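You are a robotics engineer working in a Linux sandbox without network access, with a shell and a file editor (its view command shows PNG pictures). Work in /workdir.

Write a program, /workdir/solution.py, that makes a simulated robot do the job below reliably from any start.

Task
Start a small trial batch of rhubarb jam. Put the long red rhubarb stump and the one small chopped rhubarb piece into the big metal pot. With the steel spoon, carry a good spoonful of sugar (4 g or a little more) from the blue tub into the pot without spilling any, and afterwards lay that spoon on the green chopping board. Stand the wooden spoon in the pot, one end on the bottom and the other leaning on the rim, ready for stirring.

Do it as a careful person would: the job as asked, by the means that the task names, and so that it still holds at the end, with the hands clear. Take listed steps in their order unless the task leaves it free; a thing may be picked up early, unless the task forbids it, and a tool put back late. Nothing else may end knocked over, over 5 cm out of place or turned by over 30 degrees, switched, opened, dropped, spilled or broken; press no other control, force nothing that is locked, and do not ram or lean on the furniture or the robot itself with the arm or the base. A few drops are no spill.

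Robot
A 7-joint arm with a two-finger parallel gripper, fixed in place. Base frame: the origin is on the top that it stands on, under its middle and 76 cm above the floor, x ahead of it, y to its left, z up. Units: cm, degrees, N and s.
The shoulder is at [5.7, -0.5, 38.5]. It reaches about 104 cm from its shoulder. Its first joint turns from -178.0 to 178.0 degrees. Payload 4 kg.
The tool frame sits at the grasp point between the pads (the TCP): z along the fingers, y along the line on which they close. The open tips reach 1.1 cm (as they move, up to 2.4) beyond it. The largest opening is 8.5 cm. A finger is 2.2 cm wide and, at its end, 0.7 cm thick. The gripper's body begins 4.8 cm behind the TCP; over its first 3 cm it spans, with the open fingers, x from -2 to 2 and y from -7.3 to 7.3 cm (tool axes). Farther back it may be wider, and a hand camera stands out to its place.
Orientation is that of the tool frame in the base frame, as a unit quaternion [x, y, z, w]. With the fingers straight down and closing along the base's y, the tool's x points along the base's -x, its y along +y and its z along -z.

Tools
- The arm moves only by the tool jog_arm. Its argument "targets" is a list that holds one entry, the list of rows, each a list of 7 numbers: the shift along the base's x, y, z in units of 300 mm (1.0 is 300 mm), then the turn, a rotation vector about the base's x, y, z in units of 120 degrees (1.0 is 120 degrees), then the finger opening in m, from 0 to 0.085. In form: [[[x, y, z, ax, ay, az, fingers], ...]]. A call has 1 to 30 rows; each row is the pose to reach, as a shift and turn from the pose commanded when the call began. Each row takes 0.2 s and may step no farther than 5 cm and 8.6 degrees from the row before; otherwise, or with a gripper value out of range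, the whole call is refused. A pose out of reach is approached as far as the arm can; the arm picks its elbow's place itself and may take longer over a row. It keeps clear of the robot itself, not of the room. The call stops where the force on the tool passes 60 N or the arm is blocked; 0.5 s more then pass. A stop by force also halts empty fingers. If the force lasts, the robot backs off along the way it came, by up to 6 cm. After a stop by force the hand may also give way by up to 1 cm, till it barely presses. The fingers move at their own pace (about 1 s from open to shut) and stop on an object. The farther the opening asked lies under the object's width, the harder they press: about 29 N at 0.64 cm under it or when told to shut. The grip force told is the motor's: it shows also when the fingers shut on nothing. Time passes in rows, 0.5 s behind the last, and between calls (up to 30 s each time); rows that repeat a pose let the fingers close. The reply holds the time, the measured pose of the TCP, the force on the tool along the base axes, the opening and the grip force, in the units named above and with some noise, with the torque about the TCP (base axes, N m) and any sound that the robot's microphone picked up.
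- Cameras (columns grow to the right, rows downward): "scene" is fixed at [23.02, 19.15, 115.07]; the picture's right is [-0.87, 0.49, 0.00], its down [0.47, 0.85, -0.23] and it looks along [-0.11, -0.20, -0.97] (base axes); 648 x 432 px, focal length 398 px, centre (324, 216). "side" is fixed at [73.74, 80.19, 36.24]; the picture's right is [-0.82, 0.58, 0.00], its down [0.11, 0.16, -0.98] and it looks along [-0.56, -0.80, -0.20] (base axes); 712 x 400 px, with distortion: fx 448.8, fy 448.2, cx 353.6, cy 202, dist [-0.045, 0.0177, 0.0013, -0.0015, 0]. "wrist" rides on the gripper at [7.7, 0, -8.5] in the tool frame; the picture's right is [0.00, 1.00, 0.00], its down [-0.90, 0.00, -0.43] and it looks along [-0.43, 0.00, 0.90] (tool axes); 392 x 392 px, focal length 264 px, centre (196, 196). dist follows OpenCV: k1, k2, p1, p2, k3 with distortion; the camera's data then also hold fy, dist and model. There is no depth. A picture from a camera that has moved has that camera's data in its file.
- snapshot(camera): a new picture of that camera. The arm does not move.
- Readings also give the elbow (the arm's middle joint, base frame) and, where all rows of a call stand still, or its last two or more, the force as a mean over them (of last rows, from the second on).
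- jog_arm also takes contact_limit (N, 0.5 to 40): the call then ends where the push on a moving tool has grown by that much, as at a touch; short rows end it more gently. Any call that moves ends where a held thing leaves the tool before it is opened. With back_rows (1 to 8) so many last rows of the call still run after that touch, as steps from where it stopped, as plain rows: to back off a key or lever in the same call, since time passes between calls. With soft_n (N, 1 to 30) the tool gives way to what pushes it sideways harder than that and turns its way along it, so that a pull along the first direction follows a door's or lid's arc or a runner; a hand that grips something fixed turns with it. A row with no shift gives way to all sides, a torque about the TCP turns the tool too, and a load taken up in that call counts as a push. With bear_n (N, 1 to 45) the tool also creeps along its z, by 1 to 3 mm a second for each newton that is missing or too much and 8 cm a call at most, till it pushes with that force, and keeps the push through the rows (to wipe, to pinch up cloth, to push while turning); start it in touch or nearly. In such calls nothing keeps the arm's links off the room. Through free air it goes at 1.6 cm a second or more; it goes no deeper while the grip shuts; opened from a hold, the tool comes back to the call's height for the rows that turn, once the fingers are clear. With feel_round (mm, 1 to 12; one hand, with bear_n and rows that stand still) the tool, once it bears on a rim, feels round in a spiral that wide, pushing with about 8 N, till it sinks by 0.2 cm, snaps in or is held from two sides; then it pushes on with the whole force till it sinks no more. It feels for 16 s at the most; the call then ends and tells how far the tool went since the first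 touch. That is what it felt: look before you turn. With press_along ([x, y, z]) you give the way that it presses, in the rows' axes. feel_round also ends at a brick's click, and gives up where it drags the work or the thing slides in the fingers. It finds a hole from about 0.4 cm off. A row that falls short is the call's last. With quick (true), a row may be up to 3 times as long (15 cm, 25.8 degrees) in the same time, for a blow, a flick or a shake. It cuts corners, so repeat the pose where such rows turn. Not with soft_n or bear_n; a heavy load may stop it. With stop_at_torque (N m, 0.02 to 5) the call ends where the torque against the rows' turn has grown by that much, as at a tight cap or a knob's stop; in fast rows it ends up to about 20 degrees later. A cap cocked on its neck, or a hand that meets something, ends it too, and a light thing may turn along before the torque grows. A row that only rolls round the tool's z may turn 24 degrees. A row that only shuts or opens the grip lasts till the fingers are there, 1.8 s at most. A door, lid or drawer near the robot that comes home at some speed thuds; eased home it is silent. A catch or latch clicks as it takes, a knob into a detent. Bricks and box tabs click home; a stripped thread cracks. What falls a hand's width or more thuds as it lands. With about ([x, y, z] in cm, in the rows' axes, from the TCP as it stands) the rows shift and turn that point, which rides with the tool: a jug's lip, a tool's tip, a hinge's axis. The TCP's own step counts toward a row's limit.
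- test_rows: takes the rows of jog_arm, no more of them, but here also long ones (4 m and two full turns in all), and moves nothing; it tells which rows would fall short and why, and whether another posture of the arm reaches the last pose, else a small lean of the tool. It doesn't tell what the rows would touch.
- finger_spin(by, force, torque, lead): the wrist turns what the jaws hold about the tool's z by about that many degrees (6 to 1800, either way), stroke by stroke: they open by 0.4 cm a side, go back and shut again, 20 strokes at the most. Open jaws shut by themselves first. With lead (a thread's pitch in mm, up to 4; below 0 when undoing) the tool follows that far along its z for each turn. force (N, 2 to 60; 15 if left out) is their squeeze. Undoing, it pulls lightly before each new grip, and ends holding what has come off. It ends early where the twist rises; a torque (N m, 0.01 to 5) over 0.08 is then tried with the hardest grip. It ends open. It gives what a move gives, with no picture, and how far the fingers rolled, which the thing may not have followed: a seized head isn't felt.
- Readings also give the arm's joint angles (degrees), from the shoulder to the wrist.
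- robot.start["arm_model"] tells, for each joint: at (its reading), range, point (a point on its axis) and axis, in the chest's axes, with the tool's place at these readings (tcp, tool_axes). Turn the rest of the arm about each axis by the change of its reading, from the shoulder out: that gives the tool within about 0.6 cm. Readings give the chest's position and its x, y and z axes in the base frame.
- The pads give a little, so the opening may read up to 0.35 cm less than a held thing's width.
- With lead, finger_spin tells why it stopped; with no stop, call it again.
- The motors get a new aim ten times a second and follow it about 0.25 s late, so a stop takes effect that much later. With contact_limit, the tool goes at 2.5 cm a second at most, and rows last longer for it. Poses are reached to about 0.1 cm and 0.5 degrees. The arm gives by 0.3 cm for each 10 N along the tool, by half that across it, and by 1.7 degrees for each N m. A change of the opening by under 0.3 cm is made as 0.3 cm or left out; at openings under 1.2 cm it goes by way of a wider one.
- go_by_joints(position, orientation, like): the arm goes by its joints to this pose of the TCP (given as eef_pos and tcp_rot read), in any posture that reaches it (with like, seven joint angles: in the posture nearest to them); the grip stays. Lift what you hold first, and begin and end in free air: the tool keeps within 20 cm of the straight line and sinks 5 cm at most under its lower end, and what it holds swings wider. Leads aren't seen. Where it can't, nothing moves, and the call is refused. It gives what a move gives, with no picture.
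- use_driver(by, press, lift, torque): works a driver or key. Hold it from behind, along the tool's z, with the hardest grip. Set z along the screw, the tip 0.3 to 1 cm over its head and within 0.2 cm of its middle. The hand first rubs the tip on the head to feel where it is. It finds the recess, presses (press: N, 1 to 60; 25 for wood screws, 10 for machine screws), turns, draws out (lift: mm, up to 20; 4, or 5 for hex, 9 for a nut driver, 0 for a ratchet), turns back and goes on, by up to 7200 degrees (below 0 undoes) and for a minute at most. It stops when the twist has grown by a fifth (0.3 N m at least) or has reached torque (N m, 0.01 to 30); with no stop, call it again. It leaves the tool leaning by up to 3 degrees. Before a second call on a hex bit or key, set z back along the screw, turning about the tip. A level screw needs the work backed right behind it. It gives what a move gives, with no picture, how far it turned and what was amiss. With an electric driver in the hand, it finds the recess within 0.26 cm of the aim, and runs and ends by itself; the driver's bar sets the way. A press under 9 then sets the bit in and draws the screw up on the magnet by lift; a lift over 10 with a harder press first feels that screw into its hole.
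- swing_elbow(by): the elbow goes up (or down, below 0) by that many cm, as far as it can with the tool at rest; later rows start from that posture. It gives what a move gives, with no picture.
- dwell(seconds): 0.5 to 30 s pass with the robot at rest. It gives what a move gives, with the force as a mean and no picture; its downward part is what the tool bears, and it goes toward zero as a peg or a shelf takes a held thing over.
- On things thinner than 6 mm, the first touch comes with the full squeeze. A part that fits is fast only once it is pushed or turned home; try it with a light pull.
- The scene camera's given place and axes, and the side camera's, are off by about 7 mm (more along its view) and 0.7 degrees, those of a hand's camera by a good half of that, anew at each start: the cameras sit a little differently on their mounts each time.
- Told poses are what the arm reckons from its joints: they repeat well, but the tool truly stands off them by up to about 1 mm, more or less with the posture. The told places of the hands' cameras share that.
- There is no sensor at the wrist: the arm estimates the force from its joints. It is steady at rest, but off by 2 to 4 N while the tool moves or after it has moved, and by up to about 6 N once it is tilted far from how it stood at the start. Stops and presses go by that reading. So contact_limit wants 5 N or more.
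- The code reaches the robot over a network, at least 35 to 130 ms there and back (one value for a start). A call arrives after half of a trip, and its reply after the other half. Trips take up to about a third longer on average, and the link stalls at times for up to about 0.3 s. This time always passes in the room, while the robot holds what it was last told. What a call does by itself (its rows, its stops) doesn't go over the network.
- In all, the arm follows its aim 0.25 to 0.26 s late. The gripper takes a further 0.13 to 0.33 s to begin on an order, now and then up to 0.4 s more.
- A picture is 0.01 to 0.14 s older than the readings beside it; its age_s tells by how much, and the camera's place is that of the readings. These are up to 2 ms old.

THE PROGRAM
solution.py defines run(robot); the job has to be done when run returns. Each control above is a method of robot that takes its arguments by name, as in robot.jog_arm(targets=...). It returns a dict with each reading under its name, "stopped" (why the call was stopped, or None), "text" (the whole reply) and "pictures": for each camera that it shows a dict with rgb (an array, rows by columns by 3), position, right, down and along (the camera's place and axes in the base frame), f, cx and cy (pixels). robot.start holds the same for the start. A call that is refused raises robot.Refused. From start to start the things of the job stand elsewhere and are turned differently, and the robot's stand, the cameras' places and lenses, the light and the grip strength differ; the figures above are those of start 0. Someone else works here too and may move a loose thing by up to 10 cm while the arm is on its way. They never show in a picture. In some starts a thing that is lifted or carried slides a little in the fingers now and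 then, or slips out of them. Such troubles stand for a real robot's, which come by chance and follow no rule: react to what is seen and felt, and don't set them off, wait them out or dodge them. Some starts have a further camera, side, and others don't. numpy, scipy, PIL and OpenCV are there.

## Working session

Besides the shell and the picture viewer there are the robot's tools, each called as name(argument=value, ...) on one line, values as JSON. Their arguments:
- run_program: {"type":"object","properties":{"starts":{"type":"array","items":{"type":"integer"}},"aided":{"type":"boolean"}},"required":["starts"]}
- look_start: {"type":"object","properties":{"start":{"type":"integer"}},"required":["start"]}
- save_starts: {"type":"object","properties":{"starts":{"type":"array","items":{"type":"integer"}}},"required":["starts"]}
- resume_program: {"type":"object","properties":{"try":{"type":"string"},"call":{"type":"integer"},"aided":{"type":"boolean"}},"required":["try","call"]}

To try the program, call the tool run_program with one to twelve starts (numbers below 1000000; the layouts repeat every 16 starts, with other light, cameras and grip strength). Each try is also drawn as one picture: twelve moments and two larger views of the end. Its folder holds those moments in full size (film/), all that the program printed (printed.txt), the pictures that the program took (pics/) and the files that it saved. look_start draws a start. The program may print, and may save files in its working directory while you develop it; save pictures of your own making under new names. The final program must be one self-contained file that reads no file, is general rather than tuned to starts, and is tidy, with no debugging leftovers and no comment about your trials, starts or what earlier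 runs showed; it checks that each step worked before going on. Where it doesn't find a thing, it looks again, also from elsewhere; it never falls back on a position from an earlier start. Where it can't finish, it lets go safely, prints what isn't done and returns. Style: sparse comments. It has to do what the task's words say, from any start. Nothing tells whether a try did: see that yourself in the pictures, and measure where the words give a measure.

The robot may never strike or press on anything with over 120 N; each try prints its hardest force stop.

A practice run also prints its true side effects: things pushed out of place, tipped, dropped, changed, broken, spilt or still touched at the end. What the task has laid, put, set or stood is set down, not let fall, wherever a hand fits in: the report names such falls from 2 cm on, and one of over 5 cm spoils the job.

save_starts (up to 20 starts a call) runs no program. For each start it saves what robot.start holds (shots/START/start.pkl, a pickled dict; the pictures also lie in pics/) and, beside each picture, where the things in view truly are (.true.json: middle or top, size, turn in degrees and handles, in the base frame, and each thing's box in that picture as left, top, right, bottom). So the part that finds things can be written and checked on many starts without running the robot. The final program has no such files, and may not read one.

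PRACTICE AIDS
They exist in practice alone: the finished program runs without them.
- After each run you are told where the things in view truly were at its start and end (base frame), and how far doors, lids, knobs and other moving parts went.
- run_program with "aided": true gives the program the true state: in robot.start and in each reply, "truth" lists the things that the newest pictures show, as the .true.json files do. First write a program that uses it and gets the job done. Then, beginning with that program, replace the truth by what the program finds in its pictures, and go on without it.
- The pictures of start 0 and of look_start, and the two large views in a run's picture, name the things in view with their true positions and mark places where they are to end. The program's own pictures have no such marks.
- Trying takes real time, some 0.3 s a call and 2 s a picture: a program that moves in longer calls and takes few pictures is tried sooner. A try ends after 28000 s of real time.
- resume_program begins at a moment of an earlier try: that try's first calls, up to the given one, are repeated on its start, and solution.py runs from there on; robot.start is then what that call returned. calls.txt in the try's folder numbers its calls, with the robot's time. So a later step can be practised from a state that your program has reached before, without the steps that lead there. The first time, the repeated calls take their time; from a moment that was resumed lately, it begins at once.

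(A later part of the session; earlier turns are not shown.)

```bash
cd /workdir && cat src/e_cook.py
```

```text
def grip(s, lean, flipped, clearance):
    """The hand in a lying thing's frame, its fingertips at s and that far above the support."""
    z = clearance + 1.1 * abs(np.sin(np.radians(lean)))
    return hand_at(s, 0, z, 180 * flipped, lean) @ shift(0, 0, -FINGER_REACH)


def way_down(hand):
    back = hand @ shift(0, 0, -14)
    return [raised(back, hand[2, 3] + TRAVEL_Z + 0.5 - back[2, 3]), hand @ shift(0, 0, -5), hand]


def apart(A, B):
    return norm(A[:3, 3] - B[:3, 3]), abs(wrap(yaw_of(A) - yaw_of(B)))


def smooth(path, rows):
    marks = np.cumsum([0, *rows])
    return np.column_stack([np.interp(np.arange(marks[-1] + 1), marks, c) for c in np.transpose(path)])


def eased(A, B):
    """Poses from A to B that start and stop gently."""
    fine = between(A, B, 0.05, 0.15)[0]
    share = (1 - np.cos(np.linspace(0, np.pi, len(fine) // 20 + 4)[1:])) / 2
    return fine[np.round(share * (len(fine) - 1)).astype(int)]


class Worker:
    """Looking, travelling, taking up and setting down."""

    def __init__(self, robot):
        self.room = Room()
        self.things = self.room.things
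        self.arm = Arm(robot, self.room)
        self.planner = Planner(self.arm.kin, self.room)
        self.eyes = Eyes(robot, self.arm, self.room)
        self.origin, self.set_in_place = None, set()

    def rank(self, options, gap=None, load=None, **how):
        load = self.arm.load if load is None else load
        return self.planner.rank(options, gap or self.arm.gap, self.arm.q, load, **how)

    def go(self, options, limit=np.inf, **how):
        """Travel to the first pose of the best workable option; gives its poses and its note."""
        barred, floor = [], TRAVEL_Z if self.room.clutter else SURVEY_Z
        for cost, keys, note, q in self.rank(options, **how):
            if cost > limit or len(barred) > 7:
                break
            if any(abs(q - other).max() < 30 for other in barred):
                continue
            route = self.planner.route(self.arm.q, q, self.arm.gap, self.arm.load, floor)
            if route:
                self.arm.travel(route)
                return keys, note
            barred.append(q)
        raise NoWay("no clear way for the arm")

    def rise(self, height=TRAVEL_Z + 1):
        """Take the hand, and what it holds, up clear of everything."""
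        here = self.arm.pose
        lift = height - self.planner.hand_clearance(here, self.arm.gap, self.arm.load, None)[1]
        if lift < 0.5:
            return
        ways = [(0, 0, 0)] + [(*(far * heading(a)), far / 5) for far in (4, 9) for a in range(0, 360, 45)]
        options = []
        for (x, y, cost), first in itertools.product(ways, (min(2.5, lift), min(7, lift))):
            options.append((cost, [raised(here, first), shift(x, y, first) @ here, shift(x, y, lift) @ here], None))
        ranked = self.rank(options, stay=True)
        self.arm.jog(ranked[0][1] if ranked else [raised(here, lift)], step=2)

    def view_from(self, point, height, baseline=0.0):
        """Take pictures of a point from that height: one, or three beside each other for depth."""
        options = []
        for yaw, tilt, extra in itertools.product(range(0, 360, 20), (0, 10, 20), (0, 6)):
            T = hand_at(0, 0, height + extra, yaw, tilt + 17)
            eye = (T @ self.eyes.mount)[:3, 3]
            T[:2, 3] = point[:2] - eye[:2] - (eye[2] - point[2]) * np.tan(np.radians(tilt)) * heading(yaw)
            keys = [T @ shift(0, -baseline, 0), T, T @ shift(0.9 * baseline, 0, 0.43 * baseline)]
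            options.append((abs(tilt - 10) / 12 + extra / 4, keys, None))
        keys, _ = self.go(options)
        views = [self.eyes.shoot()]
        for key in keys[1:] if baseline else []:
            self.arm.jog([key])
            views.append(self.eyes.shoot())
        return views

    def tour(self, centre, radius, bearings, height=SURVEY_Z + 8, baseline=0.0):
        """Views of places on a circle, leaving out those that the arm can't get to."""
        for bearing in bearings:
            with contextlib.suppress(NoWay):
                yield self.view_from(np.append(centre + radius * heading(bearing), 0), height, baseline)

    def survey(self):
        here = self.arm.pose
        out = here[:2, 3] - BASE_AXIS
        if here[2, 3] < SURVEY_Z:
            top = shift(*out * min(0, 46 / norm(out) - 1), SURVEY_Z + 4 - here[2, 3]) @ here
            lean = Rot.from_rotvec([out[1], -out[0], 0] / norm(out) * 12, degrees=True)
            top[:3, :3] = lean.as_matrix() @ top[:3, :3]
            self.arm.jog([raised(here, (top[2, 3] - here[2, 3]) / 2), top], step=4)
        groups = [*self.tour(BASE_AXIS, 62, (-30, 15, 55, 90), baseline=5),
                  *self.tour(BASE_AXIS, 38, (80, 30, -25), baseline=5)]
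        if not groups:
            raise Setback("the table could not be looked over")
        views = sum(groups, [])
        self.eyes.calibrate(views)
        for name in (POT, TUB, BOARD, WOOD, STEEL):
            if not self.eyes.find(name, views):
                self.search(name)
        self.eyes.map_table(groups)

    def search(self, name):
        """Look for a thing around where it was last (rhubarb at first on the board), then all over the table."""
        self.room.lose(name)
        last = self.room.lost.get(name, self.things.get(BOARD))
        self.rise()
        if last is not None and self.room.clutter:
            for radius, bearings, height in ((0, [0], 30), (0, [0], 45), (20, range(0, 360, 60), 36)):
                for views in self.tour(last[:2, 3], radius, bearings, height):
                    if self.eyes.find(name, views, last, 25 + radius):
                        return
        for radius, bearings in ((45, (80, 30, -20, -70)), (65, (-30, 15, 60)), (40, (105, 140, 175, -110))):
            for views in self.tour(BASE_AXIS, radius, bearings):
                if self.eyes.find(name, views):
                    return
        raise Setback(f"the {name} is nowhere to be seen")

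    def need(self, *names):
        for name in names:
            if name not in self.things:
                self.search(name)

    def recheck(self, name):
        """Look at a thing from here; gives how it stands off from what was thought, or None if that is much."""
        before, views = self.things[name], [self.eyes.shoot()]
        if not self.eyes.find(name, views, before, 13):
            if self.arm.grams:
                raise Setback(f"the {name} is not in sight")
            self.search(name)
            return None
        after = self.things[name]
        far, turn = apart(before, after)
        if far > 1.2 or turn > (50 if name == PIECE else 8):
            return None
        return after @ np.linalg.inv(before)

    def approach(self, name, options, **how):
        """Go to where the best option begins and make sure that the thing is still where it was."""
        self.need(name)
        for _ in range(5):
            keys, note = self.go(list(options(self.things[name])), **how)
            correction = self.recheck(name)
            if correction is not None:
                return correction @ keys, note
        raise Setback(f"the {name} does not stay put")

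    def take(self, name, grips, wider=0.0, limit=np.inf):
        opening, least, most = np.add(GRASPS[name], (wider, 0, 0))
        self.arm.fingers(OPEN)
        keys, _ = self.approach(name, lambda T: [(cost, way_down(T @ g), None) for cost, g in grips],
                                gap=opening, ignore=name, limit=limit)
        self.arm.jog([keys[1]], gap=max(opening, 5.5))
        correction = self.recheck(name)
        if correction is None:
            raise Setback(f"the {name} has been moved")
        _, above, hand = correction @ keys
        self.arm.jog([above], gap=opening)
        if self.arm.jog([hand], step=0.5, touch=7):
            short = norm(self.arm.pose[:3, 3] - hand[:3, 3])
            self.arm.jog([raised(self.arm.pose, 0.3)])
            if short > 0.7:
                self.room.lose(name)
                raise Setback(f"the fingers met something on the way to the {name}")
        self.arm.fingers(0)
        if not least < self.arm.gap < most:
            self.arm.fingers(opening)
            self.room.lose(name)
            raise Setback(f"the fingers missed the {name}")
        self.origin = self.things.pop(name)
        self.set_in_place.discard(name)
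        squared = self.origin @ spin(2, wrap(2 * (yaw_of(hand) - yaw_of(self.origin))) / 2 * bool(wider))
        in_hand = np.linalg.inv(self.arm.pose) @ squared
        in_hand[1, 3] = 0
        self.arm.held, self.arm.in_hand, self.arm.as_taken = name, in_hand, in_hand
        self.rise()

    def hand_for(self, pose):
        return pose @ np.linalg.inv(self.arm.in_hand)

    def set_down(self, keys):
        """Bring the held thing along the poses to rest at the last, and let go."""
        name = self.arm.held
        self.arm.jog(keys[:-1])
        if self.arm.jog(keys[-1:], step=0.5, turn=1.5, touch=6):
            if norm(self.arm.pose[:3, 3] - keys[-1][:3, 3]) > 2.2:
                self.arm.jog(keys[-2::-1])
                raise Setback(f"the {name} met something on its way down")
        self.things[name] = self.arm.pose @ self.arm.in_hand
        self.set_in_place.add(name)
        self.arm.held, self.arm.grams = None, 0
        self.arm.fingers(self.arm.gap + 1.8)

    def lay(self, places):
        """Lay the held thing at the best of (cost, pose)."""
        keys, _ = self.go([(cost, way_down(self.hand_for(raised(T, 0.05))), None) for cost, T in places],
                          gap=self.arm.gap + 1.8)
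        self.set_down(keys)
        self.arm.jog(keys[-2::-1])

    def confirm(self, name, test, where):
        self.arm.fingers(OPEN)
        if not self.eyes.find(name, [self.eyes.shoot()], self.things[name], 8):
            self.search(name)
        if not test(name):
            raise Setback(f"the {name} is not {where}")

    def let_go(self):
        """Put back whatever is still held."""
        if self.arm.held:
            places = [self.origin, *self.eyes.bare_places(self.arm.held, self.origin)]
            self.lay([(apart(T, self.origin) @ np.array([0.2, 0.02]), T) for T in places])

    def attempt(self, step, *arguments):
        for _ in range(8):
            try:
                self.rise()
                if not self.arm.held:
                    self.arm.fingers(OPEN)
                step(*arguments)
                return True
            except Setback as trouble:
                print(f"setback: {trouble}")
        return False


class Cook(Worker):
    def __init__(self, robot):
        super().__init__(robot)
        self.sugar_level, self.sugar_spot, self.poured = None, np.zeros(2), 0

    def take_rhubarb(self, name):
        """Take it across its length, or askew with wider fingers where there is no room for that."""
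        def grips(skews):
            return [(abs(lean) / 8 + abs(skew) / 15, spin(2, side + skew) @ grip(0, lean, 0, 0.12)) for skew in skews
                    for side in range(0, 360, 90 if name == PIECE else 180) for lean in (0, 10, -10, 20, 30)]

        try:
            self.take(name, grips([0]))
        except NoWay:
            self.take(name, grips([-55, -40, -25, 25, 40, 55]), wider=2.0 if name == STUMP else 0.1)

    def add_rhubarb(self, name):
        if self.arm.held != name:
            self.need(POT, *(RHUBARB if name == STUMP else [name]))
            if self.room.in_pot(name) and name in self.set_in_place:
                return
            try:
                self.take_rhubarb(name)
            except NoWay:
                if not self.room.in_pot(name):
                    raise
                return print(f"the {name} fell into the pot and can't be reached to be set down properly")

        def options(pot):
            outward = pot[:2, 3] - BASE_AXIS
            spare = pot[:2, 3] + 6.5 * outward / norm(outward)
            for yaw, back, side in itertools.product(range(0, 360, 20), (1, 2, 3), (-2.8, 2.8)):
                x, y = pot[:2, 3] - back * heading(yaw) + side * heading(yaw + 90)
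                turned = yaw + yaw_of(self.arm.pose @ self.arm.in_hand) - yaw_of(self.arm.pose)
                place = placed(x, y, POT_FLOOR + 0.05, turned)
                crowding = (9 - norm(balls_of(name, place)[:, :2] - spare).min()).clip(0)
                yield crowding / 2, [raised(self.hand_for(place), dz) for dz in (30, 18, 3, 0)], None

        keys, _ = self.approach(POT, options, gap=self.arm.gap + 1.8)
        self.set_down(keys)
        self.arm.jog(keys[-2::-1])
        self.confirm(name, self.room.in_pot, "in the pot")

    def ready_to_scoop(self):
        """Tells whether the steel spoon is held slantwise from behind and lies true in the fingers."""
        if self.arm.held != STEEL or self.arm.as_taken[0, 0] < 0 or self.arm.as_taken[2, 0] < 0.5:
            return False
        self.eyes.check_hold()
        hand = np.linalg.inv(self.arm.in_hand) @ shift(0, 0, FINGER_REACH)
        lean, roll = np.degrees(np.arcsin([hand[0, 2], hand[2, 1]]))
        return 24 < lean < 56 and abs(roll) < 9 and -5 < hand[0, 3] < 1.5

    def fetch_spoon(self):
        """Take the steel spoon slantwise from behind, after laying it handier if that can't be done."""
        scooping = [(abs(lean - 40) / 8 + abs(s + 1.3), grip(s, lean, 0, 0.15))
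                    for s in (-1.3, -2) for lean in (40, 35, 45)]
        if not self.arm.held:
            with contextlib.suppress(NoWay):
                return self.take(STEEL, scooping, limit=5)
            self.take_spoon_for(self.handy_places(self.things[STEEL], scooping[0][1]))
        self.lay(self.handy_places(self.origin, scooping[0][1]))
        self.take(STEEL, scooping)

    def handy_places(self, around, wanted):
        places = self.eyes.bare_places(STEEL, around)
        options = [(apart(T, around)[0] / 15, way_down(T @ wanted), k) for k, T in enumerate(places)]
        ranked = self.planner.rank(options, GRASPS[STEEL][0], self.arm.q, ignore=STEEL)
        return [(cost, places[k]) for k, cost in {k: cost for cost, _, k, _ in ranked[::-1]}.items()]

    def take_spoon_for(self, places):
        """Take the steel spoon in a grip that can lay it at one of the places."""
        grips = []
        for lean, flipped in itertools.product((-30, -15, 0, 15, 30, 45), (0, 1)):
            hold = grip(-1, lean, flipped, 0.15)
            ranked = self.rank([(cost, way_down(T @ hold), None) for cost, T in places], GRASPS[STEEL][0],
                               balls_of(STEEL, np.linalg.inv(hold)), ignore=STEEL)
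            grips += [(r[0] + abs(s) / 2, grip(s, lean, flipped, 0.15)) for r in ranked[:1] for s in (-1, 1, -3)]
        self.take(STEEL, grips)

    def spoon_path(self, origin, bearing, path):
        """Hand poses for the steel spoon's tip at (ahead, height, pitch) from a place."""
        return [self.hand_for(placed(*(origin + u * heading(bearing)), z, bearing, pitch) @ shift(-STEEL_TIP))
                for u, z, pitch in path]

    def dig(self, exit_pitch, high):
        z = self.sugar_level
        steeper = max(0, 5 * (9.5 - z))
        level = (2.5, 19.5 + 1.5 * high, 0)
        return np.array([level, (2, 18 + high, 22), (1, 17 + high / 2, 45), (-1.2, z + 1.5, 62 + steeper / 2),
                         (-0.3, z - 1.2, 58 + steeper), (2.1, z - 2.1, 50 + steeper),
                         (3.3, z - 1.8, exit_pitch + steeper), (3.3, z + 2.5, exit_pitch),
                         (3.1, 13.7 + high / 4, 30), (2.8, 16 + high, 14), level])

    def settle(self, bearing, stroke):
        """Jiggle the spoon over the tub, so that no loose grain is left to fall on the way."""
        self.arm.send([shift(*stroke * k * heading(bearing + side), 0) @ self.arm.pose
                       for side in (0, 90) for k in (-1, 1, -1, 1, -1, 1, 0)])

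    def pour_point(self):
        pot = self.things[POT][:2, 3]
        toward = self.things[STUMP][:2, 3] - pot if self.room.in_pot(STUMP) else np.zeros(2)
        return pot + toward * 2 / max(norm(toward), 2)

    def scoop(self):
        def options(tub):
            for bearing, high in itertools.product(range(0, 360, 15), (0, 8)):
                keys = self.spoon_path(tub[:2, 3], bearing, [(0, 25 + high, 0), *self.dig(EXIT_PITCH, high)])
                for turn in (0, -40, 40, -80, 80):
                    pouring = self.spoon_path(self.pour_point(), bearing + turn, POUR)
                    yield abs(turn) / 70 + high / 4, keys + pouring, (bearing, high)

        _, (bearing, high) = self.approach(TUB, options, ignore=TUB)
        exit_pitch = EXIT_PITCH
        for _ in range(4):
            if not self.ready_to_scoop():
                raise Setback("the steel spoon has slid in the fingers")
            path = smooth(self.dig(exit_pitch, high), (5, 5, 6, 4, 5, 5, 10, 4, 5, 6))
            poses, in_hand = self.spoon_path(self.things[TUB][:2, 3], bearing, path), self.arm.in_hand
            self.arm.jog(poses[:1])
            self.arm.grams = 0.1
            self.arm.jog(poses[1:], turn=7)
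            self.settle(bearing, 0.6 if high else 1.0)
            self.arm.grams = max(0.1, self.eyes.sugar_on_spoon())
            print(f"about {self.arm.grams:.1f} g of sugar on the spoon")
            if LEAST_SUGAR <= self.poured + self.arm.grams <= MOST_SUGAR:
                break
            if apart(in_hand, self.arm.in_hand)[0] < 0.5:
                exit_pitch += 5 if self.poured + self.arm.grams > MOST_SUGAR else -5

    def over_pot(self):
        """Carry the spoon level to above the pot; gives its bearing there."""
        for _ in range(4):
            now = yaw_of(self.arm.pose @ self.arm.in_hand)
            options = [(abs(turn) / 70, [self.arm.pose, *self.spoon_path(self.pour_point(), now + turn, POUR)],
                        now + turn) for turn in range(-90, 91, 10)]
            ranked = self.rank(options, stay=True, ignore=TUB)
            if not ranked:
                raise NoWay("no clear way to pour")
            _, keys, bearing, _ = ranked[0]
            self.arm.jog(eased(self.arm.pose, keys[1]))
            if self.recheck(POT) is not None:
                return bearing
        raise Setback("the pot does not stay put")

    def pour(self):
        bearing, point, grams = self.over_pot(), self.pour_point(), self.arm.grams
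        self.arm.jog(self.spoon_path(point, bearing, smooth(POUR, (10, 8, 10, 8))))
        self.poured, self.sugar_spot = self.poured + grams, point - self.things[POT][:2, 3]
        self.arm.send([raised(self.arm.pose, dz) for dz in (1.2, 0, 1.2, 0, 0, 0)])
        self.arm.jog(self.spoon_path(point, bearing, smooth(POUR[::-1], (5, 5, 4, 5))))
        left = self.eyes.sugar_on_spoon()
        self.arm.grams = min(left, grams) if left > 2 else 0
        self.poured -= self.arm.grams

    def add_sugar(self):
        self.need(POT, TUB)
        if self.sugar_level is None:
            self.sugar_level = self.eyes.sugar_level(self.view_from(self.things[TUB][:3, 3] + [0, 0, 10], 24, 2.5))
        if not self.arm.grams and self.poured < LEAST_SUGAR:
            for _ in range(3):
                if self.ready_to_scoop():
                    break
                self.fetch_spoon()
            self.scoop()
        if self.arm.grams:
            self.pour()
        if self.arm.grams or self.poured < LEAST_SUGAR:
            raise Setback("there is not enough sugar in the pot yet")

    def lay_spoon(self):
        def places(board):
            for x, y, yaw in itertools.product((0, -3, 3, -5.5, 5.5), (0, -3, 3), range(0, 360, 15)):
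                place = placed(x, y, BOARD_H + 0.05, yaw)
                margin = (BOARD_HALF - abs(balls_of(STEEL, place)[:, :2]).max(0)).min()
                if margin > 2:
                    yield (7 - margin) / 3 + np.hypot(x, y) / 6, board @ place

        def options(board):
            return [(cost, way_down(self.hand_for(T)), T) for cost, T in places(board)]

        self.need(BOARD)
        if self.arm.held != STEEL:
            self.need(STEEL)
            if self.room.on_board(STEEL) and STEEL in self.set_in_place:
                return
            self.take_spoon_for(list(places(self.things[BOARD])))
        keys, _ = self.approach(BOARD, options, gap=self.arm.gap + 1.8)
        place = keys[-1] @ self.arm.in_hand
        self.ready_to_scoop()
        keys = way_down(self.hand_for(place))
        self.set_down(keys)
        self.arm.jog(keys[-2::-1])
        self.confirm(STEEL, self.room.on_board, "on the board")

    def spoon_stands(self):
        self.rise(26)
        self.arm.fingers(OPEN)
        for height in (38, 50):
            views = self.view_from(self.things[POT][:3, 3] + [0, 0, 8], height)
            if self.eyes.find(POT, views, self.things[POT], 13) and self.eyes.find_leaning(views[0]):
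                return True
        return False

    def stand_spoon(self):
        def options(pot, hold):
            for bearing, out in itertools.product(range(0, 360, 15), (6.5, 5)):
                foot = out * heading(bearing)
                rest = leaning(pot, foot[None], np.array([bearing]))[0] @ shift(WOOD_TIP)
                keys = [raised(rest, dz) @ spin(1, more) @ shift(-WOOD_TIP) @ hold
                        for dz, more in ((23.5, 10), (3.5, 10), (0.3, 6), (-0.1, 0))]
                level = placed(*pot[:2, 3], 36, bearing) @ shift(-hold[0, 3], 0, 0) @ hold
                yield (7 - norm(foot - self.sugar_spot)).clip(0) + (6.5 - out) / 3, [level, *keys], None

        def lower_part(hold):
            balls = balls_of(WOOD, np.linalg.inv(hold))
            return balls[len(balls) // 3:]

        self.need(POT)
        if self.arm.held != WOOD:
            if WOOD in self.room.lost and WOOD not in self.things or self.room.in_pot(WOOD):
                if self.spoon_stands():
                    return
                self.room.lose(WOOD)
            self.need(WOOD)
            grips = []
            for lean, flipped in itertools.product((0, 15, -15), (0, 1)):
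                hold = grip(-3, lean, flipped, 0.12)
                ranked = self.rank(list(options(self.things[POT], hold)), gap=3, load=lower_part(hold), ignore=WOOD)
                grips += [(r[0] + abs(lean) / 15, hold) for r in ranked[:1]]
            self.take(WOOD, grips)
        hold = np.linalg.inv(self.arm.in_hand)
        keys, _ = self.approach(POT, lambda pot: options(pot, hold), gap=3, load=lower_part(hold))
        self.set_down(keys)
        if not self.spoon_stands():
            raise Setback("the wooden spoon is not seen standing in the pot")


def run(robot):
    cook = Cook(robot)
    steps = [("look over the table", cook.survey),
             ("put the rhubarb stump into the pot", cook.add_rhubarb, STUMP),
             ("put the rhubarb piece into the pot", cook.add_rhubarb, PIECE),
             ("carry a spoonful of sugar into the pot", cook.add_sugar),
             ("lay the steel spoon on the board", cook.lay_spoon),
             ("stand the wooden spoon in the pot", cook.stand_spoon)]
    for k, (title, *step) in enumerate(steps):
        if not cook.attempt(*step):
            cook.attempt(cook.let_go)
            print("not done:", "; ".join(rest[0] for rest in steps[k:]))
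            return
        print("done:", title)
```

```bash
cd /workdir && for f in dev/shadow.py dev/lib.py dev/build.sh dev/build_shadow.sh dev/mock.py dev/mockall.sh dev/mkscoop.py dev/holds.py dev/t42.py dev/t37.py dev/t31.py dev/pick.py dev/truth_eyes.py; do echo "=== $f"; cat $f; done
```

```text
=== dev/shadow.py


import pickle, time
TRUE = {STUMP: 'rhubarb stump', PIECE: 'rhubarb piece', STEEL: 'spoon', WOOD: 'wooden spoon', POT: 'stock pot', TUB: 'sugar tub', BOARD: 'chopping board'}
def true_pose(name, truth):
    for t in truth:
        if t['name'] == TRUE[name]:
            T = placed(t['centre'][0], t['centre'][1], t['foot_top_z'][0], t['yaw'])
            return T @ shift(0, 1.75, 0) if name == BOARD else T
def err(name,T,G):
    if T is None or G is None: return 'none'
    if name==STUMP: G=G@shift(0,.35,0)
    E=np.linalg.inv(G)@T; p={PIECE:90,BOARD:180,POT:180}.get(name,360)
    return f'dx {E[0,3]:5.2f} dy {E[1,3]:5.2f} dz {E[2,3]:5.2f} yaw {(yaw_of(E)+p/2)%p-p/2:6.1f}' if name not in (TUB,) else f'dx {T[0,3]-G[0,3]:5.2f} dy {T[1,3]-G[1,3]:5.2f}'
class Eyes(Eyes):
    def __init__(self, *a):
        super().__init__(*a); self.log = []
        np.set_printoptions(precision=2, suppress=True, linewidth=200)
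    def dump(self):
        pickle.dump(dict(log=self.log, start=self.robot.start, off=self.offset, cast=self.cast, not_bare=None if self.not_bare is None else self.not_bare.data.astype(np.float32), clutter=None if self.room.clutter is None else self.room.clutter.data), open('log.pkl', 'wb'))
    def shoot(self):
        r = self.robot.snapshot(camera='wrist')
        v = View(r['pictures']['wrist'], self.arm.pose); v.adjust(self.offset, self.arm.gap)
        t = r.get('truth', [])
        v.truth = t['things'] if isinstance(t, dict) else t
        v.entry = dict(view=r['pictures']['wrist'], pose=self.arm.pose.copy(), gap=self.arm.gap, truth=v.truth, held=self.arm.held, in_hand=self.arm.in_hand, use=[], things=dict(self.things))
        v.k = len(self.log); self.log.append(v.entry); self.last = v
        if v.k > 20: self.dump()
        return v
    def calibrate(self, views):
        super().calibrate(views)
        for v in views: v.entry['use'].append(('survey',))
        print('  offset', self.offset, 'cast', self.cast)
    def locate(self, name, views, near, reach):
        T, self.value = super().locate(name, views, near, reach)
        return T, self.value
    def find(self, name, views, near=None, reach=85):
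        ok = super().find(name, views, near, reach)
        for v in views: v.entry['use'].append(('find', name, near, reach))
        print(f'  {views[0].k:3} {name:15} {self.value:.2f}', err(name, self.things.get(name), true_pose(name, sum([v.truth for v in views[::-1]], []))) if ok else 'NOT FOUND', '' if near is None or not ok else np.array(apart(near, self.things[name])))
        return ok
    def check_hold(self):
        before = self.arm.in_hand
        v, T = super().check_hold()
        v.entry['use'].append(('hold',)); v.entry['fit'] = T
        E = np.linalg.inv(before) @ self.arm.in_hand
        print(f'  {v.k:3} hold gap {self.arm.gap} change', E[:3, 3], round(np.degrees(np.arcsin(-E[2, 0])), 1), 'true centre', [((np.linalg.inv(v.hand @ self.arm.in_hand) @ [*t['centre'], 1])[:3], t['tilt']) for t in v.truth if t['name'] == 'spoon'])
        return v, T
    def sugar_level(self, views):
        for v in views: v.entry['use'].append(('level',))
        z = super().sugar_level(views); print('  level', z)
        return z
    def sugar_on_spoon(self):
        g = super().sugar_on_spoon(); self.last.entry['use'].append(('load', g)); self.dump()
        return g
    def find_leaning(self, view):
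        ok = super().find_leaning(view); view.entry['use'].append(('standing',)); self.dump()
        T = self.things.get(WOOD)
        print(f'  {view.k:3} leaning', ok, None if T is None else (apply(T, np.array([[0, 0, .8]]))[0], yaw_of(T), np.degrees(np.arcsin(-T[2, 0]))), [(t['centre'], t['yaw'], t['tilt'], t['foot_top_z']) for t in view.truth if t['name'] == 'wooden spoon'])
        return ok
=== dev/lib.py
import pickle,time,glob,sys,os,json
from PIL import Image
for _f in sorted(glob.glob('/workdir/src/[a-z]_*.py')): exec(compile(open(_f).read(),_f,'exec'))
np.set_printoptions(precision=2,suppress=True,linewidth=200)
def save(name,ims,cols=None,scale=1):
    if not isinstance(ims,list): ims=[ims]
    ims=[np.clip(i,0,255).astype(np.uint8) for i in ims]
    ims=[np.dstack([i]*3) if i.ndim==2 else i for i in ims]
    if scale!=1: ims=[cv2.resize(i,None,fx=scale,fy=scale,interpolation=cv2.INTER_CUBIC if scale>1 else cv2.INTER_AREA) for i in ims]
    cols=cols or len(ims); h=max(i.shape[0] for i in ims)+2; w=max(i.shape[1] for i in ims)+2
    M=np.zeros((-(-len(ims)//cols)*h,cols*w,3),np.uint8)
    for k,i in enumerate(ims): M[k//cols*h:k//cols*h+i.shape[0],k%cols*w:k%cols*w+i.shape[1]]=i
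    Image.fromarray(M).save('/workdir/pics/'+name+'.png')
def pose_of(st):
    T=shift(np.array(st['eef_pos'],float)); T[:3,:3]=Rot.from_quat(st['tcp_rot']).as_matrix(); return T
def draw(v,pts,col=(0,255,0),im=None,k=1,r=0):
    if im is None: im=cv2.resize(v.rgb,None,fx=k,fy=k,interpolation=cv2.INTER_CUBIC)
    for u,w in (v.project(pts).reshape(-1,2)+.5)*k-.5: cv2.circle(im,(int(round(u)),int(round(w))),r,col,-1)
    return im
_src=open('/workdir/dev/truth_eyes.py').read(); exec(_src[:_src.index('class Eyes')])
def load_run(run,off=None):
    d=pickle.load(open(f'/workdir/runs/{run}/log.pkl','rb'))
    vs=[View(e['view'],e['pose']) for e in d['log']]
    sv=[v for v,e in zip(vs,d['log']) if ('survey',) in e['use']]
    d['off']=mount_offset(sv,8.53) if off is None else off
    for v,e in zip(vs,d['log']):
        v.adjust(d['off'],e['gap']); v.e=e
    d['views']=vs; d['survey']=sv
    return d
=== dev/build.sh
cd /workdir; cat src/[a-e]_*.py > solution.py
=== dev/build_shadow.sh
cd /workdir; cat src/[a-d]_*.py dev/shadow.py src/e_cook.py > solution.py
=== dev/mock.py
exec(open('/workdir/dev/lib.py').read())
CL=np.load('/workdir/dev/clutter.npy')
class Mock:
    class Refused(Exception): pass
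    def __init__(s,n,jitter=None):
        s.start=pickle.load(open(f'/workdir/shots/{n}/start.pkl','rb'))
        tr=sum([json.load(open(f))['things'] for f in glob.glob(f'/workdir/shots/{n}/pics/*.true.json')],[])
        s.world={k:true_pose(k,tr) for k in TRUE}
        M=s.world[POT]@np.linalg.inv(placed(33,-4,0,-45))
        s.clutter=apply(M,CL)
        s.kin=Kinematics(s.start); s.q=np.array(s.start['joint angles'],float); s.gap=8.53; s.held=None; s.t=0; s.calls=0
        s.room=Room(); s.clutter=s.clutter[s.room.to_stand(s.clutter)>0]; s.room.clutter=cKDTree(s.clutter); s.room.things=s.world; s.pl=Planner(s.kin,s.room); s.worst=(99,0); s.slack=(99,)
        if jitter: jitter(s)
    @property
    def T(s): return s.kin.forward(s.q)[2][0]
    def check(s,T):
        if s.held: s.world[s.held]=T@s.rel
        keep={k:v for k,v in s.world.items() if k in (POT,TUB)}; s.room.things=keep
        body=hand_balls(s.gap)[0]; p=apply(T,body[:,:3])
        c=min((s.room.to_all(p,None)-body[:,3]).min(), s.pl.arm_clearance(s.kin.forward(s.q)[0])[0])
        s.worst=min(s.worst,(round(float(c),1),s.calls)); s.slack=min(s.slack,(round(float(s.kin.slack(s.q))),s.calls,s.q.round().tolist()))
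    def reply(s):
        T=s.T; s.calls+=1
        return {'eef_pos':T[:3,3],'tcp_rot':Rot.from_matrix(T[:3,:3]).as_quat(),'joint angles':s.q.copy(),'finger_gap':s.gap,'stopped':None}
    def jog_arm(s,targets,**kw):
        rows=np.array(targets[0]); T0=s.T; assert len(rows)<=30; prev=T0
        for r in rows:
            G=shift(T0[:3,3]+r[:3]*30); G[:3,:3]=Rot.from_rotvec(r[3:6]*120,degrees=True).as_matrix()@T0[:3,:3]
            assert norm(G[:3,3]-prev[:3,3])<5 and np.degrees(Rot.from_matrix(G[:3,:3]@prev[:3,:3].T).magnitude())<8.6; prev=G
            s.q=s.kin.solve(s.q[None],G[None],4)[0][0]; s.check(s.T); s.t+=.2
        aim=rows[-1,6]*100; assert 0<=aim<=8.5001
        if aim>s.gap+.2: s.held=None
        if aim==0 and not s.held:
            tip=apply(s.T,np.array([[0,0,2.]]))[0]
            for k,w in ((STUMP,2.3),(PIECE,2),(STEEL,.92),(WOOD,1.1)):
                if norm(balls_of(k,s.world[k])[:,:3]-tip).min()<1.5: s.held=k; s.gap=w; s.rel=np.linalg.inv(s.T)@s.world[k]
        if not s.held: s.gap=aim
        s.t+=1; return s.reply()
    def go_by_joints(s,position,orientation,like):
        q0=s.q; s.t+=abs(like-q0).max()/20+1
        for q in np.linspace(q0,like,10): s.q=q; s.check(s.T)
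        return s.reply()
RealEyes=Eyes
class Eyes(RealEyes):
    def shoot(s): return None
    def calibrate(s,v): pass
    def map_table(s,g):
        s.room.clutter=cKDTree(s.robot.clutter)
        grid=box(np.arange(-80,90,1.),np.arange(-85,85,1.),(0,)); M=s.robot.world[POT]@np.linalg.inv(placed(33,-4,0,-45)); q=apply(np.linalg.inv(M),grid)
        b=apply(np.linalg.inv(s.robot.world[BOARD]),grid)
        s.not_bare=cKDTree(grid[(q[:,0]>47)|(q[:,0]<-40)|(q[:,1]<-35)|(q[:,1]>62)|(abs(b[:,:2])<BOARD_HALF+(0,1)).all(1)|(s.room.to_stand(grid+[0,0,8])<0)])
    def find(s,name,views,near=None,reach=None): s.room.put(name,s.robot.world[name].copy()); return True
    def check_hold(s): pass
    def sugar_level(s,v): return 10.0
    def sugar_on_spoon(s): return 6 if norm(s.arm.pose[:2,3]-s.things[TUB][:2,3])<11 else 0
    def find_leaning(s,v): return True
if __name__=='__main__':
    for n in sys.argv[1:]:
        r=Mock(n); t=time.time(); print('== start',n,r.world[STEEL][:2,3],round(yaw_of(r.world[STEEL])))
        run(r); print('calls',r.calls,'sim s',round(r.t),'cpu',round(time.time()-t,1),'worst clearance',r.worst,'slack',r.slack)
=== dev/mockall.sh
cd /workdir; export OMP_NUM_THREADS=1 OPENBLAS_NUM_THREADS=1
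python dev/mock.py 0 1 2 3 4 5 6 7 > /tmp/m1.txt 2>&1 &
python dev/mock.py 8 9 10 11 12 13 14 15 > /tmp/m2.txt 2>&1; wait; cat /tmp/m1.txt /tmp/m2.txt | grep -v '^done:' | grep -v '^about' | uniq -c
=== dev/mkscoop.py
# usage: mkscoop.py run k "python statements changing the dig"
import sys,pickle,numpy as np
run,k,extra=sys.argv[1],int(sys.argv[2]),sys.argv[3]
d=pickle.load(open(f'/workdir/runs/{run}/log.pkl','rb')); e=d['log'][k]
level=float([l for l in open(f'/workdir/runs/{run}/printed.txt') if 'level' in l][0].split()[1])
src=''.join(open(f'/workdir/{f}').read() for f in ('src/a_geom.py','src/b_plan.py','src/c_view.py','src/d_eyes.py','dev/shadow.py','src/e_cook.py'))
st={kk:d['start'][kk] for kk in ('arm_model','chest axes','chest position')}
src+=f'''

def run(robot):
    st=dict(robot.start); st.update({st!r}); st['stopped']=None
    r=robot.jog_arm(targets=[[[0,0,0,0,0,0,0]]]); st.update({{k:r[k] for k in ('eef_pos','tcp_rot','joint angles','finger_gap')}})
    st['pictures']=robot.snapshot(camera='wrist')['pictures']
    class R:
        def __getattr__(s,n): return st if n=='start' else getattr(robot,n)
    c=Cook(R()); c.things.update({{k:np.array(v) for k,v in { {k:v.tolist() for k,v in e['things'].items()}!r}.items()}})
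    c.eyes.offset+=np.array({d['off'].tolist()}); c.eyes.cast+=np.array({d['cast'].tolist()})
    c.arm.held,c.arm.in_hand,c.arm.aim=STEEL,np.array({e['in_hand'].tolist()}),0
    c.sugar_level={level}
    c.eyes.check_hold()
    spoon=c.arm.pose@c.arm.in_hand; bearing=yaw_of(spoon); high=8*(apply(spoon,STEEL_TIP[None])[0,2]>29)
    exit_pitch=44; after=None
    {extra}
    path = smooth(c.dig(exit_pitch, high), (5, 5, 6, 4, 5, 5, 10, 4, 5, 6))
    poses = c.spoon_path(c.things[TUB][:2, 3], bearing, path)
    c.arm.jog(poses[:1]); c.arm.jog(poses[1:], turn=7)
    print(c.eyes.sugar_on_spoon())
    if after: after()
    c.eyes.dump()
'''
open('/workdir/solution.py','w').write(src)
=== dev/holds.py
exec(open('dev/t22.py').read().rsplit('if __name__',1)[0])
def true_hold(t):
    """poses that agree with the truth entry, best first"""
    p,r=np.meshgrid(np.arange(-30,30,.1),np.arange(0,95,.25)); P,R=np.radians(p),np.radians(r)
    ext=18.9*abs(np.sin(P))+3.9*abs(np.cos(P)*np.sin(R))+1.8*abs(np.cos(P)*np.cos(R))
    tilt=np.degrees(np.arccos(np.cos(P)*np.cos(R)))
    dz=2.6*np.sin(P)-0.06*np.cos(P)*np.cos(R)
    c=((ext-np.diff(t['foot_top_z']))/.05)**2+((tilt-t['tilt'])/.3)**2+((dz-(t['handles'][0][2]-t['centre'][2]))/.05)**2
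    k=np.unravel_index(c.argmin(),c.shape); return p[k],r[k]
out=[]
for run in sorted(os.listdir('runs')):
    f=f'runs/{run}/log.pkl'
    if run<'015' or not os.path.exists(f) or run[:3] in('017','018','019','020'): continue
    d=load_run(run); e=eyes_for(d); first=None
    M=np.linalg.inv(pose_of(d['start']))@View(d['start']['pictures']['wrist'],None).frame
    for k,v in enumerate(d['views']):
        t=[t for t in v.e['truth'] if t['name']=='spoon']
        if v.e['held']!=STEEL: first=None; continue
        if first is None: first=v.e['in_hand']
        if not t or t[0]['tilt']>30: continue
        t=t[0]; p,r=true_hold(t)
        v=View(v.e['view'],None); v.hand=v.frame@np.linalg.inv(M); v.adjust(d['off'],d['log'][k]['gap'])
        G=placed(*t['centre'],t['yaw'],p)@shift(0,0,-.9)
        E=np.linalg.inv(v.hand@first)@G
        lean=np.degrees(np.arcsin(np.linalg.inv(first)[0,2]))
        out.append(dict(lab=f'{run[9:]}#{k}',view=v,cast=e.cast.copy(),first=first,G=G,roll=r,gap=d['log'][k]['gap'],lean=lean))
        print(out[-1]['lab'].ljust(6),f"lean {lean:4.0f} gap {out[-1]['gap']:.2f} moved",E[:3,3],f'pitch {np.degrees(np.arcsin(-E[2,0])):5.1f} yaw {yaw_of(E):4.1f} |roll| {r:4.1f} drift {norm(v.hand[:3,3]-d["log"][k]["pose"][:3,3]):.2f}')
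pickle.dump([{**o,'view':o['view'].__dict__} for o in out],open('/tmp/holds.pkl','wb'))
=== dev/t42.py
exec(open('dev/t40.py').read().rsplit('if __name__',1)[0])
shape=np.array([[-9.3,.3,.3],[-8.6,.64,.2],[-7,.65,.2],[-4.7,.59,.45],[-2,.46,.95],[.5,.33,1.45],[2.2,.29,1.75],[3.35,.34,1.55],[3.7,.77,1.55],[4.1,1.25,1.5],[4.6,1.6,1.5],[5.4,1.88,1.5],[6.3,1.97,1.5],[7.5,1.74,1.55],[8.5,1.32,1.55],[9.1,.9,1.55],[9.4,.5,1.55]])
P,I=outline(both_sides(shape),200); keep=P[:,0]>-1.5; P,I=P[keep],I[keep]
def estimate(v,first,gap,W):
    tip=np.linalg.inv(first)@shift(0,0,FINGER_REACH-0.9)
    s=tip[0,3]; pinch=placed(s,0,section(STEEL,s)[1],0,-11)
    def moved(c):
        a,b,pitch,roll,side=c.T
        turn=np.tile(np.eye(4),(len(c),1,1)); turn[:,:3,:3]=Rot.from_euler('YX',np.column_stack([pitch,roll]),degrees=True).as_matrix()
        return poses_of(a,side,b,0*a)@first@pinch@turn@np.linalg.inv(pinch)
    best=None
    for sig,step in ((1.5,.13),(.7,.07)):
        img=blur(tints(v.rgb),sig); img[v.usable==0]=np.nan
        def score(c):
            T=v.hand@moved(c); pts,inw=apply(T,P),I@T[:,:3,:3].transpose(0,2,1)
            a,b=(sample(img,v.project(pts+k*inw),np.nan) for k in (step,-step))
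            val=np.nanmean(np.tanh(norm(a-b)/0.35),1)
            return val-W[0]*(c[:,1])**2-W[1]*(c[:,2]+W[3]*c[:,0])**2-W[2]*c[:,3]**2
        if best is None:
            grid=box(np.arange(-3,1.6,.2),(-.4,0,.4),np.arange(-10,21,1.5),(-14,0,14),(-.15,.15))
            best,val=climb(score,grid[score(grid).argmax()],(.25,.3,2,8,.2),2,5)
        else: best,val=climb(score,best,(.15,.15,1.5,3,.08),2,5)
    return moved(best[None])[0],best,val
if __name__=='__main__':
  for W in eval(sys.argv[1]):
    E=[]
    for h in H:
        if h['lean']<25: continue
        v=h['view']; t=time.time(); T,c,val=estimate(v,h['first'],h['gap'],W); T=v.hand@T; G=h['G']
        tip=np.linalg.inv(G)@T@[9.4,0,1.5,1]-[9.4,0,1.5,1]; dp=np.degrees(np.arcsin(-T[2,0])-np.arcsin(-G[2,0])); roll=np.degrees(np.arcsin(T[2,1]))
        E.append([tip[0],tip[2],dp,abs(roll)-h['roll']])
        if len(sys.argv)>2: print(h['lab'].ljust(6),c,f'{val:.2f} err',np.array(E[-1]),f"roll {roll:.0f}/{h['roll']:.0f} {time.time()-t:.1f}s")
    E=np.array(E); print(W,'mean',E.mean(0),'sd',E.std(0),'max',abs(E).max(0),flush=True)
=== dev/t37.py
exec(open('dev/lib.py').read())
ims=[]
for run in sys.argv[1:]:
    d=pickle.load(open(f'runs/{run}/log.pkl','rb')); th=d['log'][-1]['things']; C=d['clutter']
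    S=3.4; im=np.zeros((int(190*S),int(190*S),3),np.uint8)
    def px(p): return int((95-p[1])*S),int((95-p[0])*S)
    for p in d['not_bare']: cv2.circle(im,px(p),1,(50,50,50),-1)
    for p in C[np.argsort(C[:,2])]:
        col=cv2.applyColorMap(np.uint8([[min(255,p[2]*5)]]),cv2.COLORMAP_JET)[0,0,::-1]; cv2.circle(im,px(p),2,tuple(map(int,col)),-1)
    for n,T in th.items():
        for p in apply(T,OUTLINES[n][0]): cv2.circle(im,px(p),1,(255,255,255),-1)
    cv2.rectangle(im,px((-9.8,-13.3)),px((11.7,21.9)),(255,0,255)); cv2.putText(im,run,(2,14),0,.5,(255,255,0))
    ims.append(im)
save('maps',ims,2)
=== dev/t31.py
exec(open('dev/t30.py').read().rsplit('if __name__',1)[0])
def loads(run):
    d=pickle.load(open(f'/workdir/runs/{run}/log.pkl','rb'))
    for k,e in enumerate(d['log']):
        if any(u[0]=='load' for u in e['use']):
            v=View(e['view'],e['pose']); v.adjust(d['off'],e['gap']); yield k,v,e['fit']
if __name__=='__main__':
    ims=[]
    for run in sys.argv[1:]:
        for k,v,T in loads(run):
            im=bowl(v,T).clip(0,255).astype(np.uint8).copy(); cv2.putText(im,f'{run[:3]}#{k}',(2,14),0,.5,(255,255,0)); ims.append(im)
    save('bowls',ims,6)
=== dev/pick.py
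# pick.py cols scale run:k,k ...
exec(open('dev/lib.py').read())
ims=[]
for a in sys.argv[3:]:
    run,ks=a.split(':'); d=pickle.load(open(f'runs/{run}/log.pkl','rb'))
    for k in map(int,ks.split(',')):
        e=d['log'][k]; im=np.ascontiguousarray(e['view']['rgb']).copy(); cv2.putText(im,f"{run[9:]}#{k} gap {e['gap']}",(2,14),0,.5,(255,255,0)); ims.append(im)
save('pick',ims,int(sys.argv[1]),float(sys.argv[2]))
=== dev/truth_eyes.py

import pickle, time
TRUE = {STUMP: 'rhubarb stump', PIECE: 'rhubarb piece', STEEL: 'spoon', WOOD: 'wooden spoon', POT: 'stock pot', TUB: 'sugar tub', BOARD: 'chopping board'}
def true_pose(name, truth):
    for t in truth:
        if t['name'] == TRUE[name]:
            T = placed(t['centre'][0], t['centre'][1], t['foot_top_z'][0], t['yaw'])
            return T @ shift(0, 1.75, 0) if name == BOARD else T
class Eyes:
    def __init__(self, robot, arm, room):
        np.set_printoptions(precision=2, suppress=True, linewidth=200)
        self.robot, self.arm, self.room = robot, arm, room
        self.mount = apply(np.linalg.inv(arm.pose), np.array([robot.start['pictures']['wrist']['position']], float))
        self.offset = np.zeros(3)
        self.log = []
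    def shoot(self):
        r = self.robot.snapshot(camera='wrist')
        v = View(r['pictures']['wrist'], self.arm.pose)
        v.truth = r['truth']['things'] if isinstance(r['truth'], dict) else r['truth']
        v.entry = dict(view=r['pictures']['wrist'], pose=self.arm.pose.copy(), gap=self.arm.gap, truth=v.truth, held=self.arm.held, in_hand=self.arm.in_hand, use=[])
        self.log.append(v.entry)
        v.frame[:3, 3] += v.hand[:3, :3] @ self.offset
        v.mask_hand(self.arm.gap)
        pickle.dump(dict(log=self.log, start=self.robot.start, clutter=None if self.room.clutter is None else self.room.clutter.data), open('log.pkl', 'wb'))
        return v
    def survey(self, groups):
        views = sum(groups, [])
        self.offset, _ = mount_offset(views, self.arm.gap)
        for v in views:
            v.frame[:3, 3] += v.hand[:3, :3] @ self.offset
            v.usable[:] = 1
            v.mask_hand(self.arm.gap)
            v.entry['use'].append(('survey',))
        for name in TRUE:
            self.find(name, views)
    def map_clutter(self, groups):
        p = np.vstack([stereo(b, [a, c], 13, 300) for a, b, c in groups])
        p = p[(p[:, 2] > 5.5) & (self.room.to_stand(p) > 3) & (self.room.to_column(p) > 4)]
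        for name, r in ((POT, 20), (TUB, 10)):
            p = p[(norm(p[:, :2] - self.room.things[name][:2, 3]) > r) | (p[:, 2] > 22)]
        self.room.clutter = cKDTree(solid_parts(p, [g[1] for g in groups]))
        print('offset', self.offset, 'clutter', self.room.clutter.n)
    def find(self, name, views, near=None, reach=None):
        for v in views:
            T = true_pose(name, v.truth)
            v.entry['use'].append(('find', name, near, reach))
            if T is not None:
                self.room.things[name] = T
                if near is not None: print('  find', name, np.array(apart(T, near)), 'at', self.arm.pose[:3, 3], self.arm.q)
                return True
        return False
    def check_hold(self):
        v = self.shoot()
        v.entry['use'].append(('hold',))
        print('  hold', self.arm.held, self.arm.gap, (self.arm.pose @ self.arm.in_hand)[:3, 3], [(t['centre'], t['yaw'], t['tilt'], t['foot_top_z']) for t in v.truth if t['name'] == TRUE[self.arm.held]])
        return v
    def bare_places(self):
        out = []
        for x, y, yaw in itertools.product(range(-8, 32, 4), range(-20, 48, 4), range(0, 360, 30)):
            T = placed(x, y, 0, yaw)
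            p = apply(T, box(np.linspace(-11, 11, 9), (-4, 0, 4), (1,)))
            b = apply(np.linalg.inv(self.room.things[BOARD]), p)
            if (abs(b[:, :2]) < BOARD_HALF + (1, 4)).all(1).any() or self.room.to_all(p * [1, 1, 0] + [0, 0, 2], None).min() < 1 or self.room.to_stand(p + [0, 0, 7]).min() < 0.5: continue
            if min(norm(p[:, :2] - self.room.things[n][:2, 3]).min() - r for n, r in ((POT, 13), (TUB, 8))) < 0 or y < 20 and self.room.things[POT][1, 3] < 10: continue
            out.append(T)
        return out
    def sugar_level(self, views):
        for v in views: v.entry['use'].append(('level',))
        self.find(TUB, views[1:], self.room.things[TUB], 13)
        p = stereo(views[1], views[::2], 12, 50)
        p = p[norm(p[:, :2] - self.room.things[TUB][:2, 3]) < 4]
        print('  level', len(p), np.percentile(p[:, 2], [10, 50, 90]))
        return 10.0
    def sugar_on_spoon(self, empty):
        self.shoot().entry['use'].append(('load',))
        return 6
    def check_standing(self):
        self.shoot().entry['use'].append(('standing',))
```

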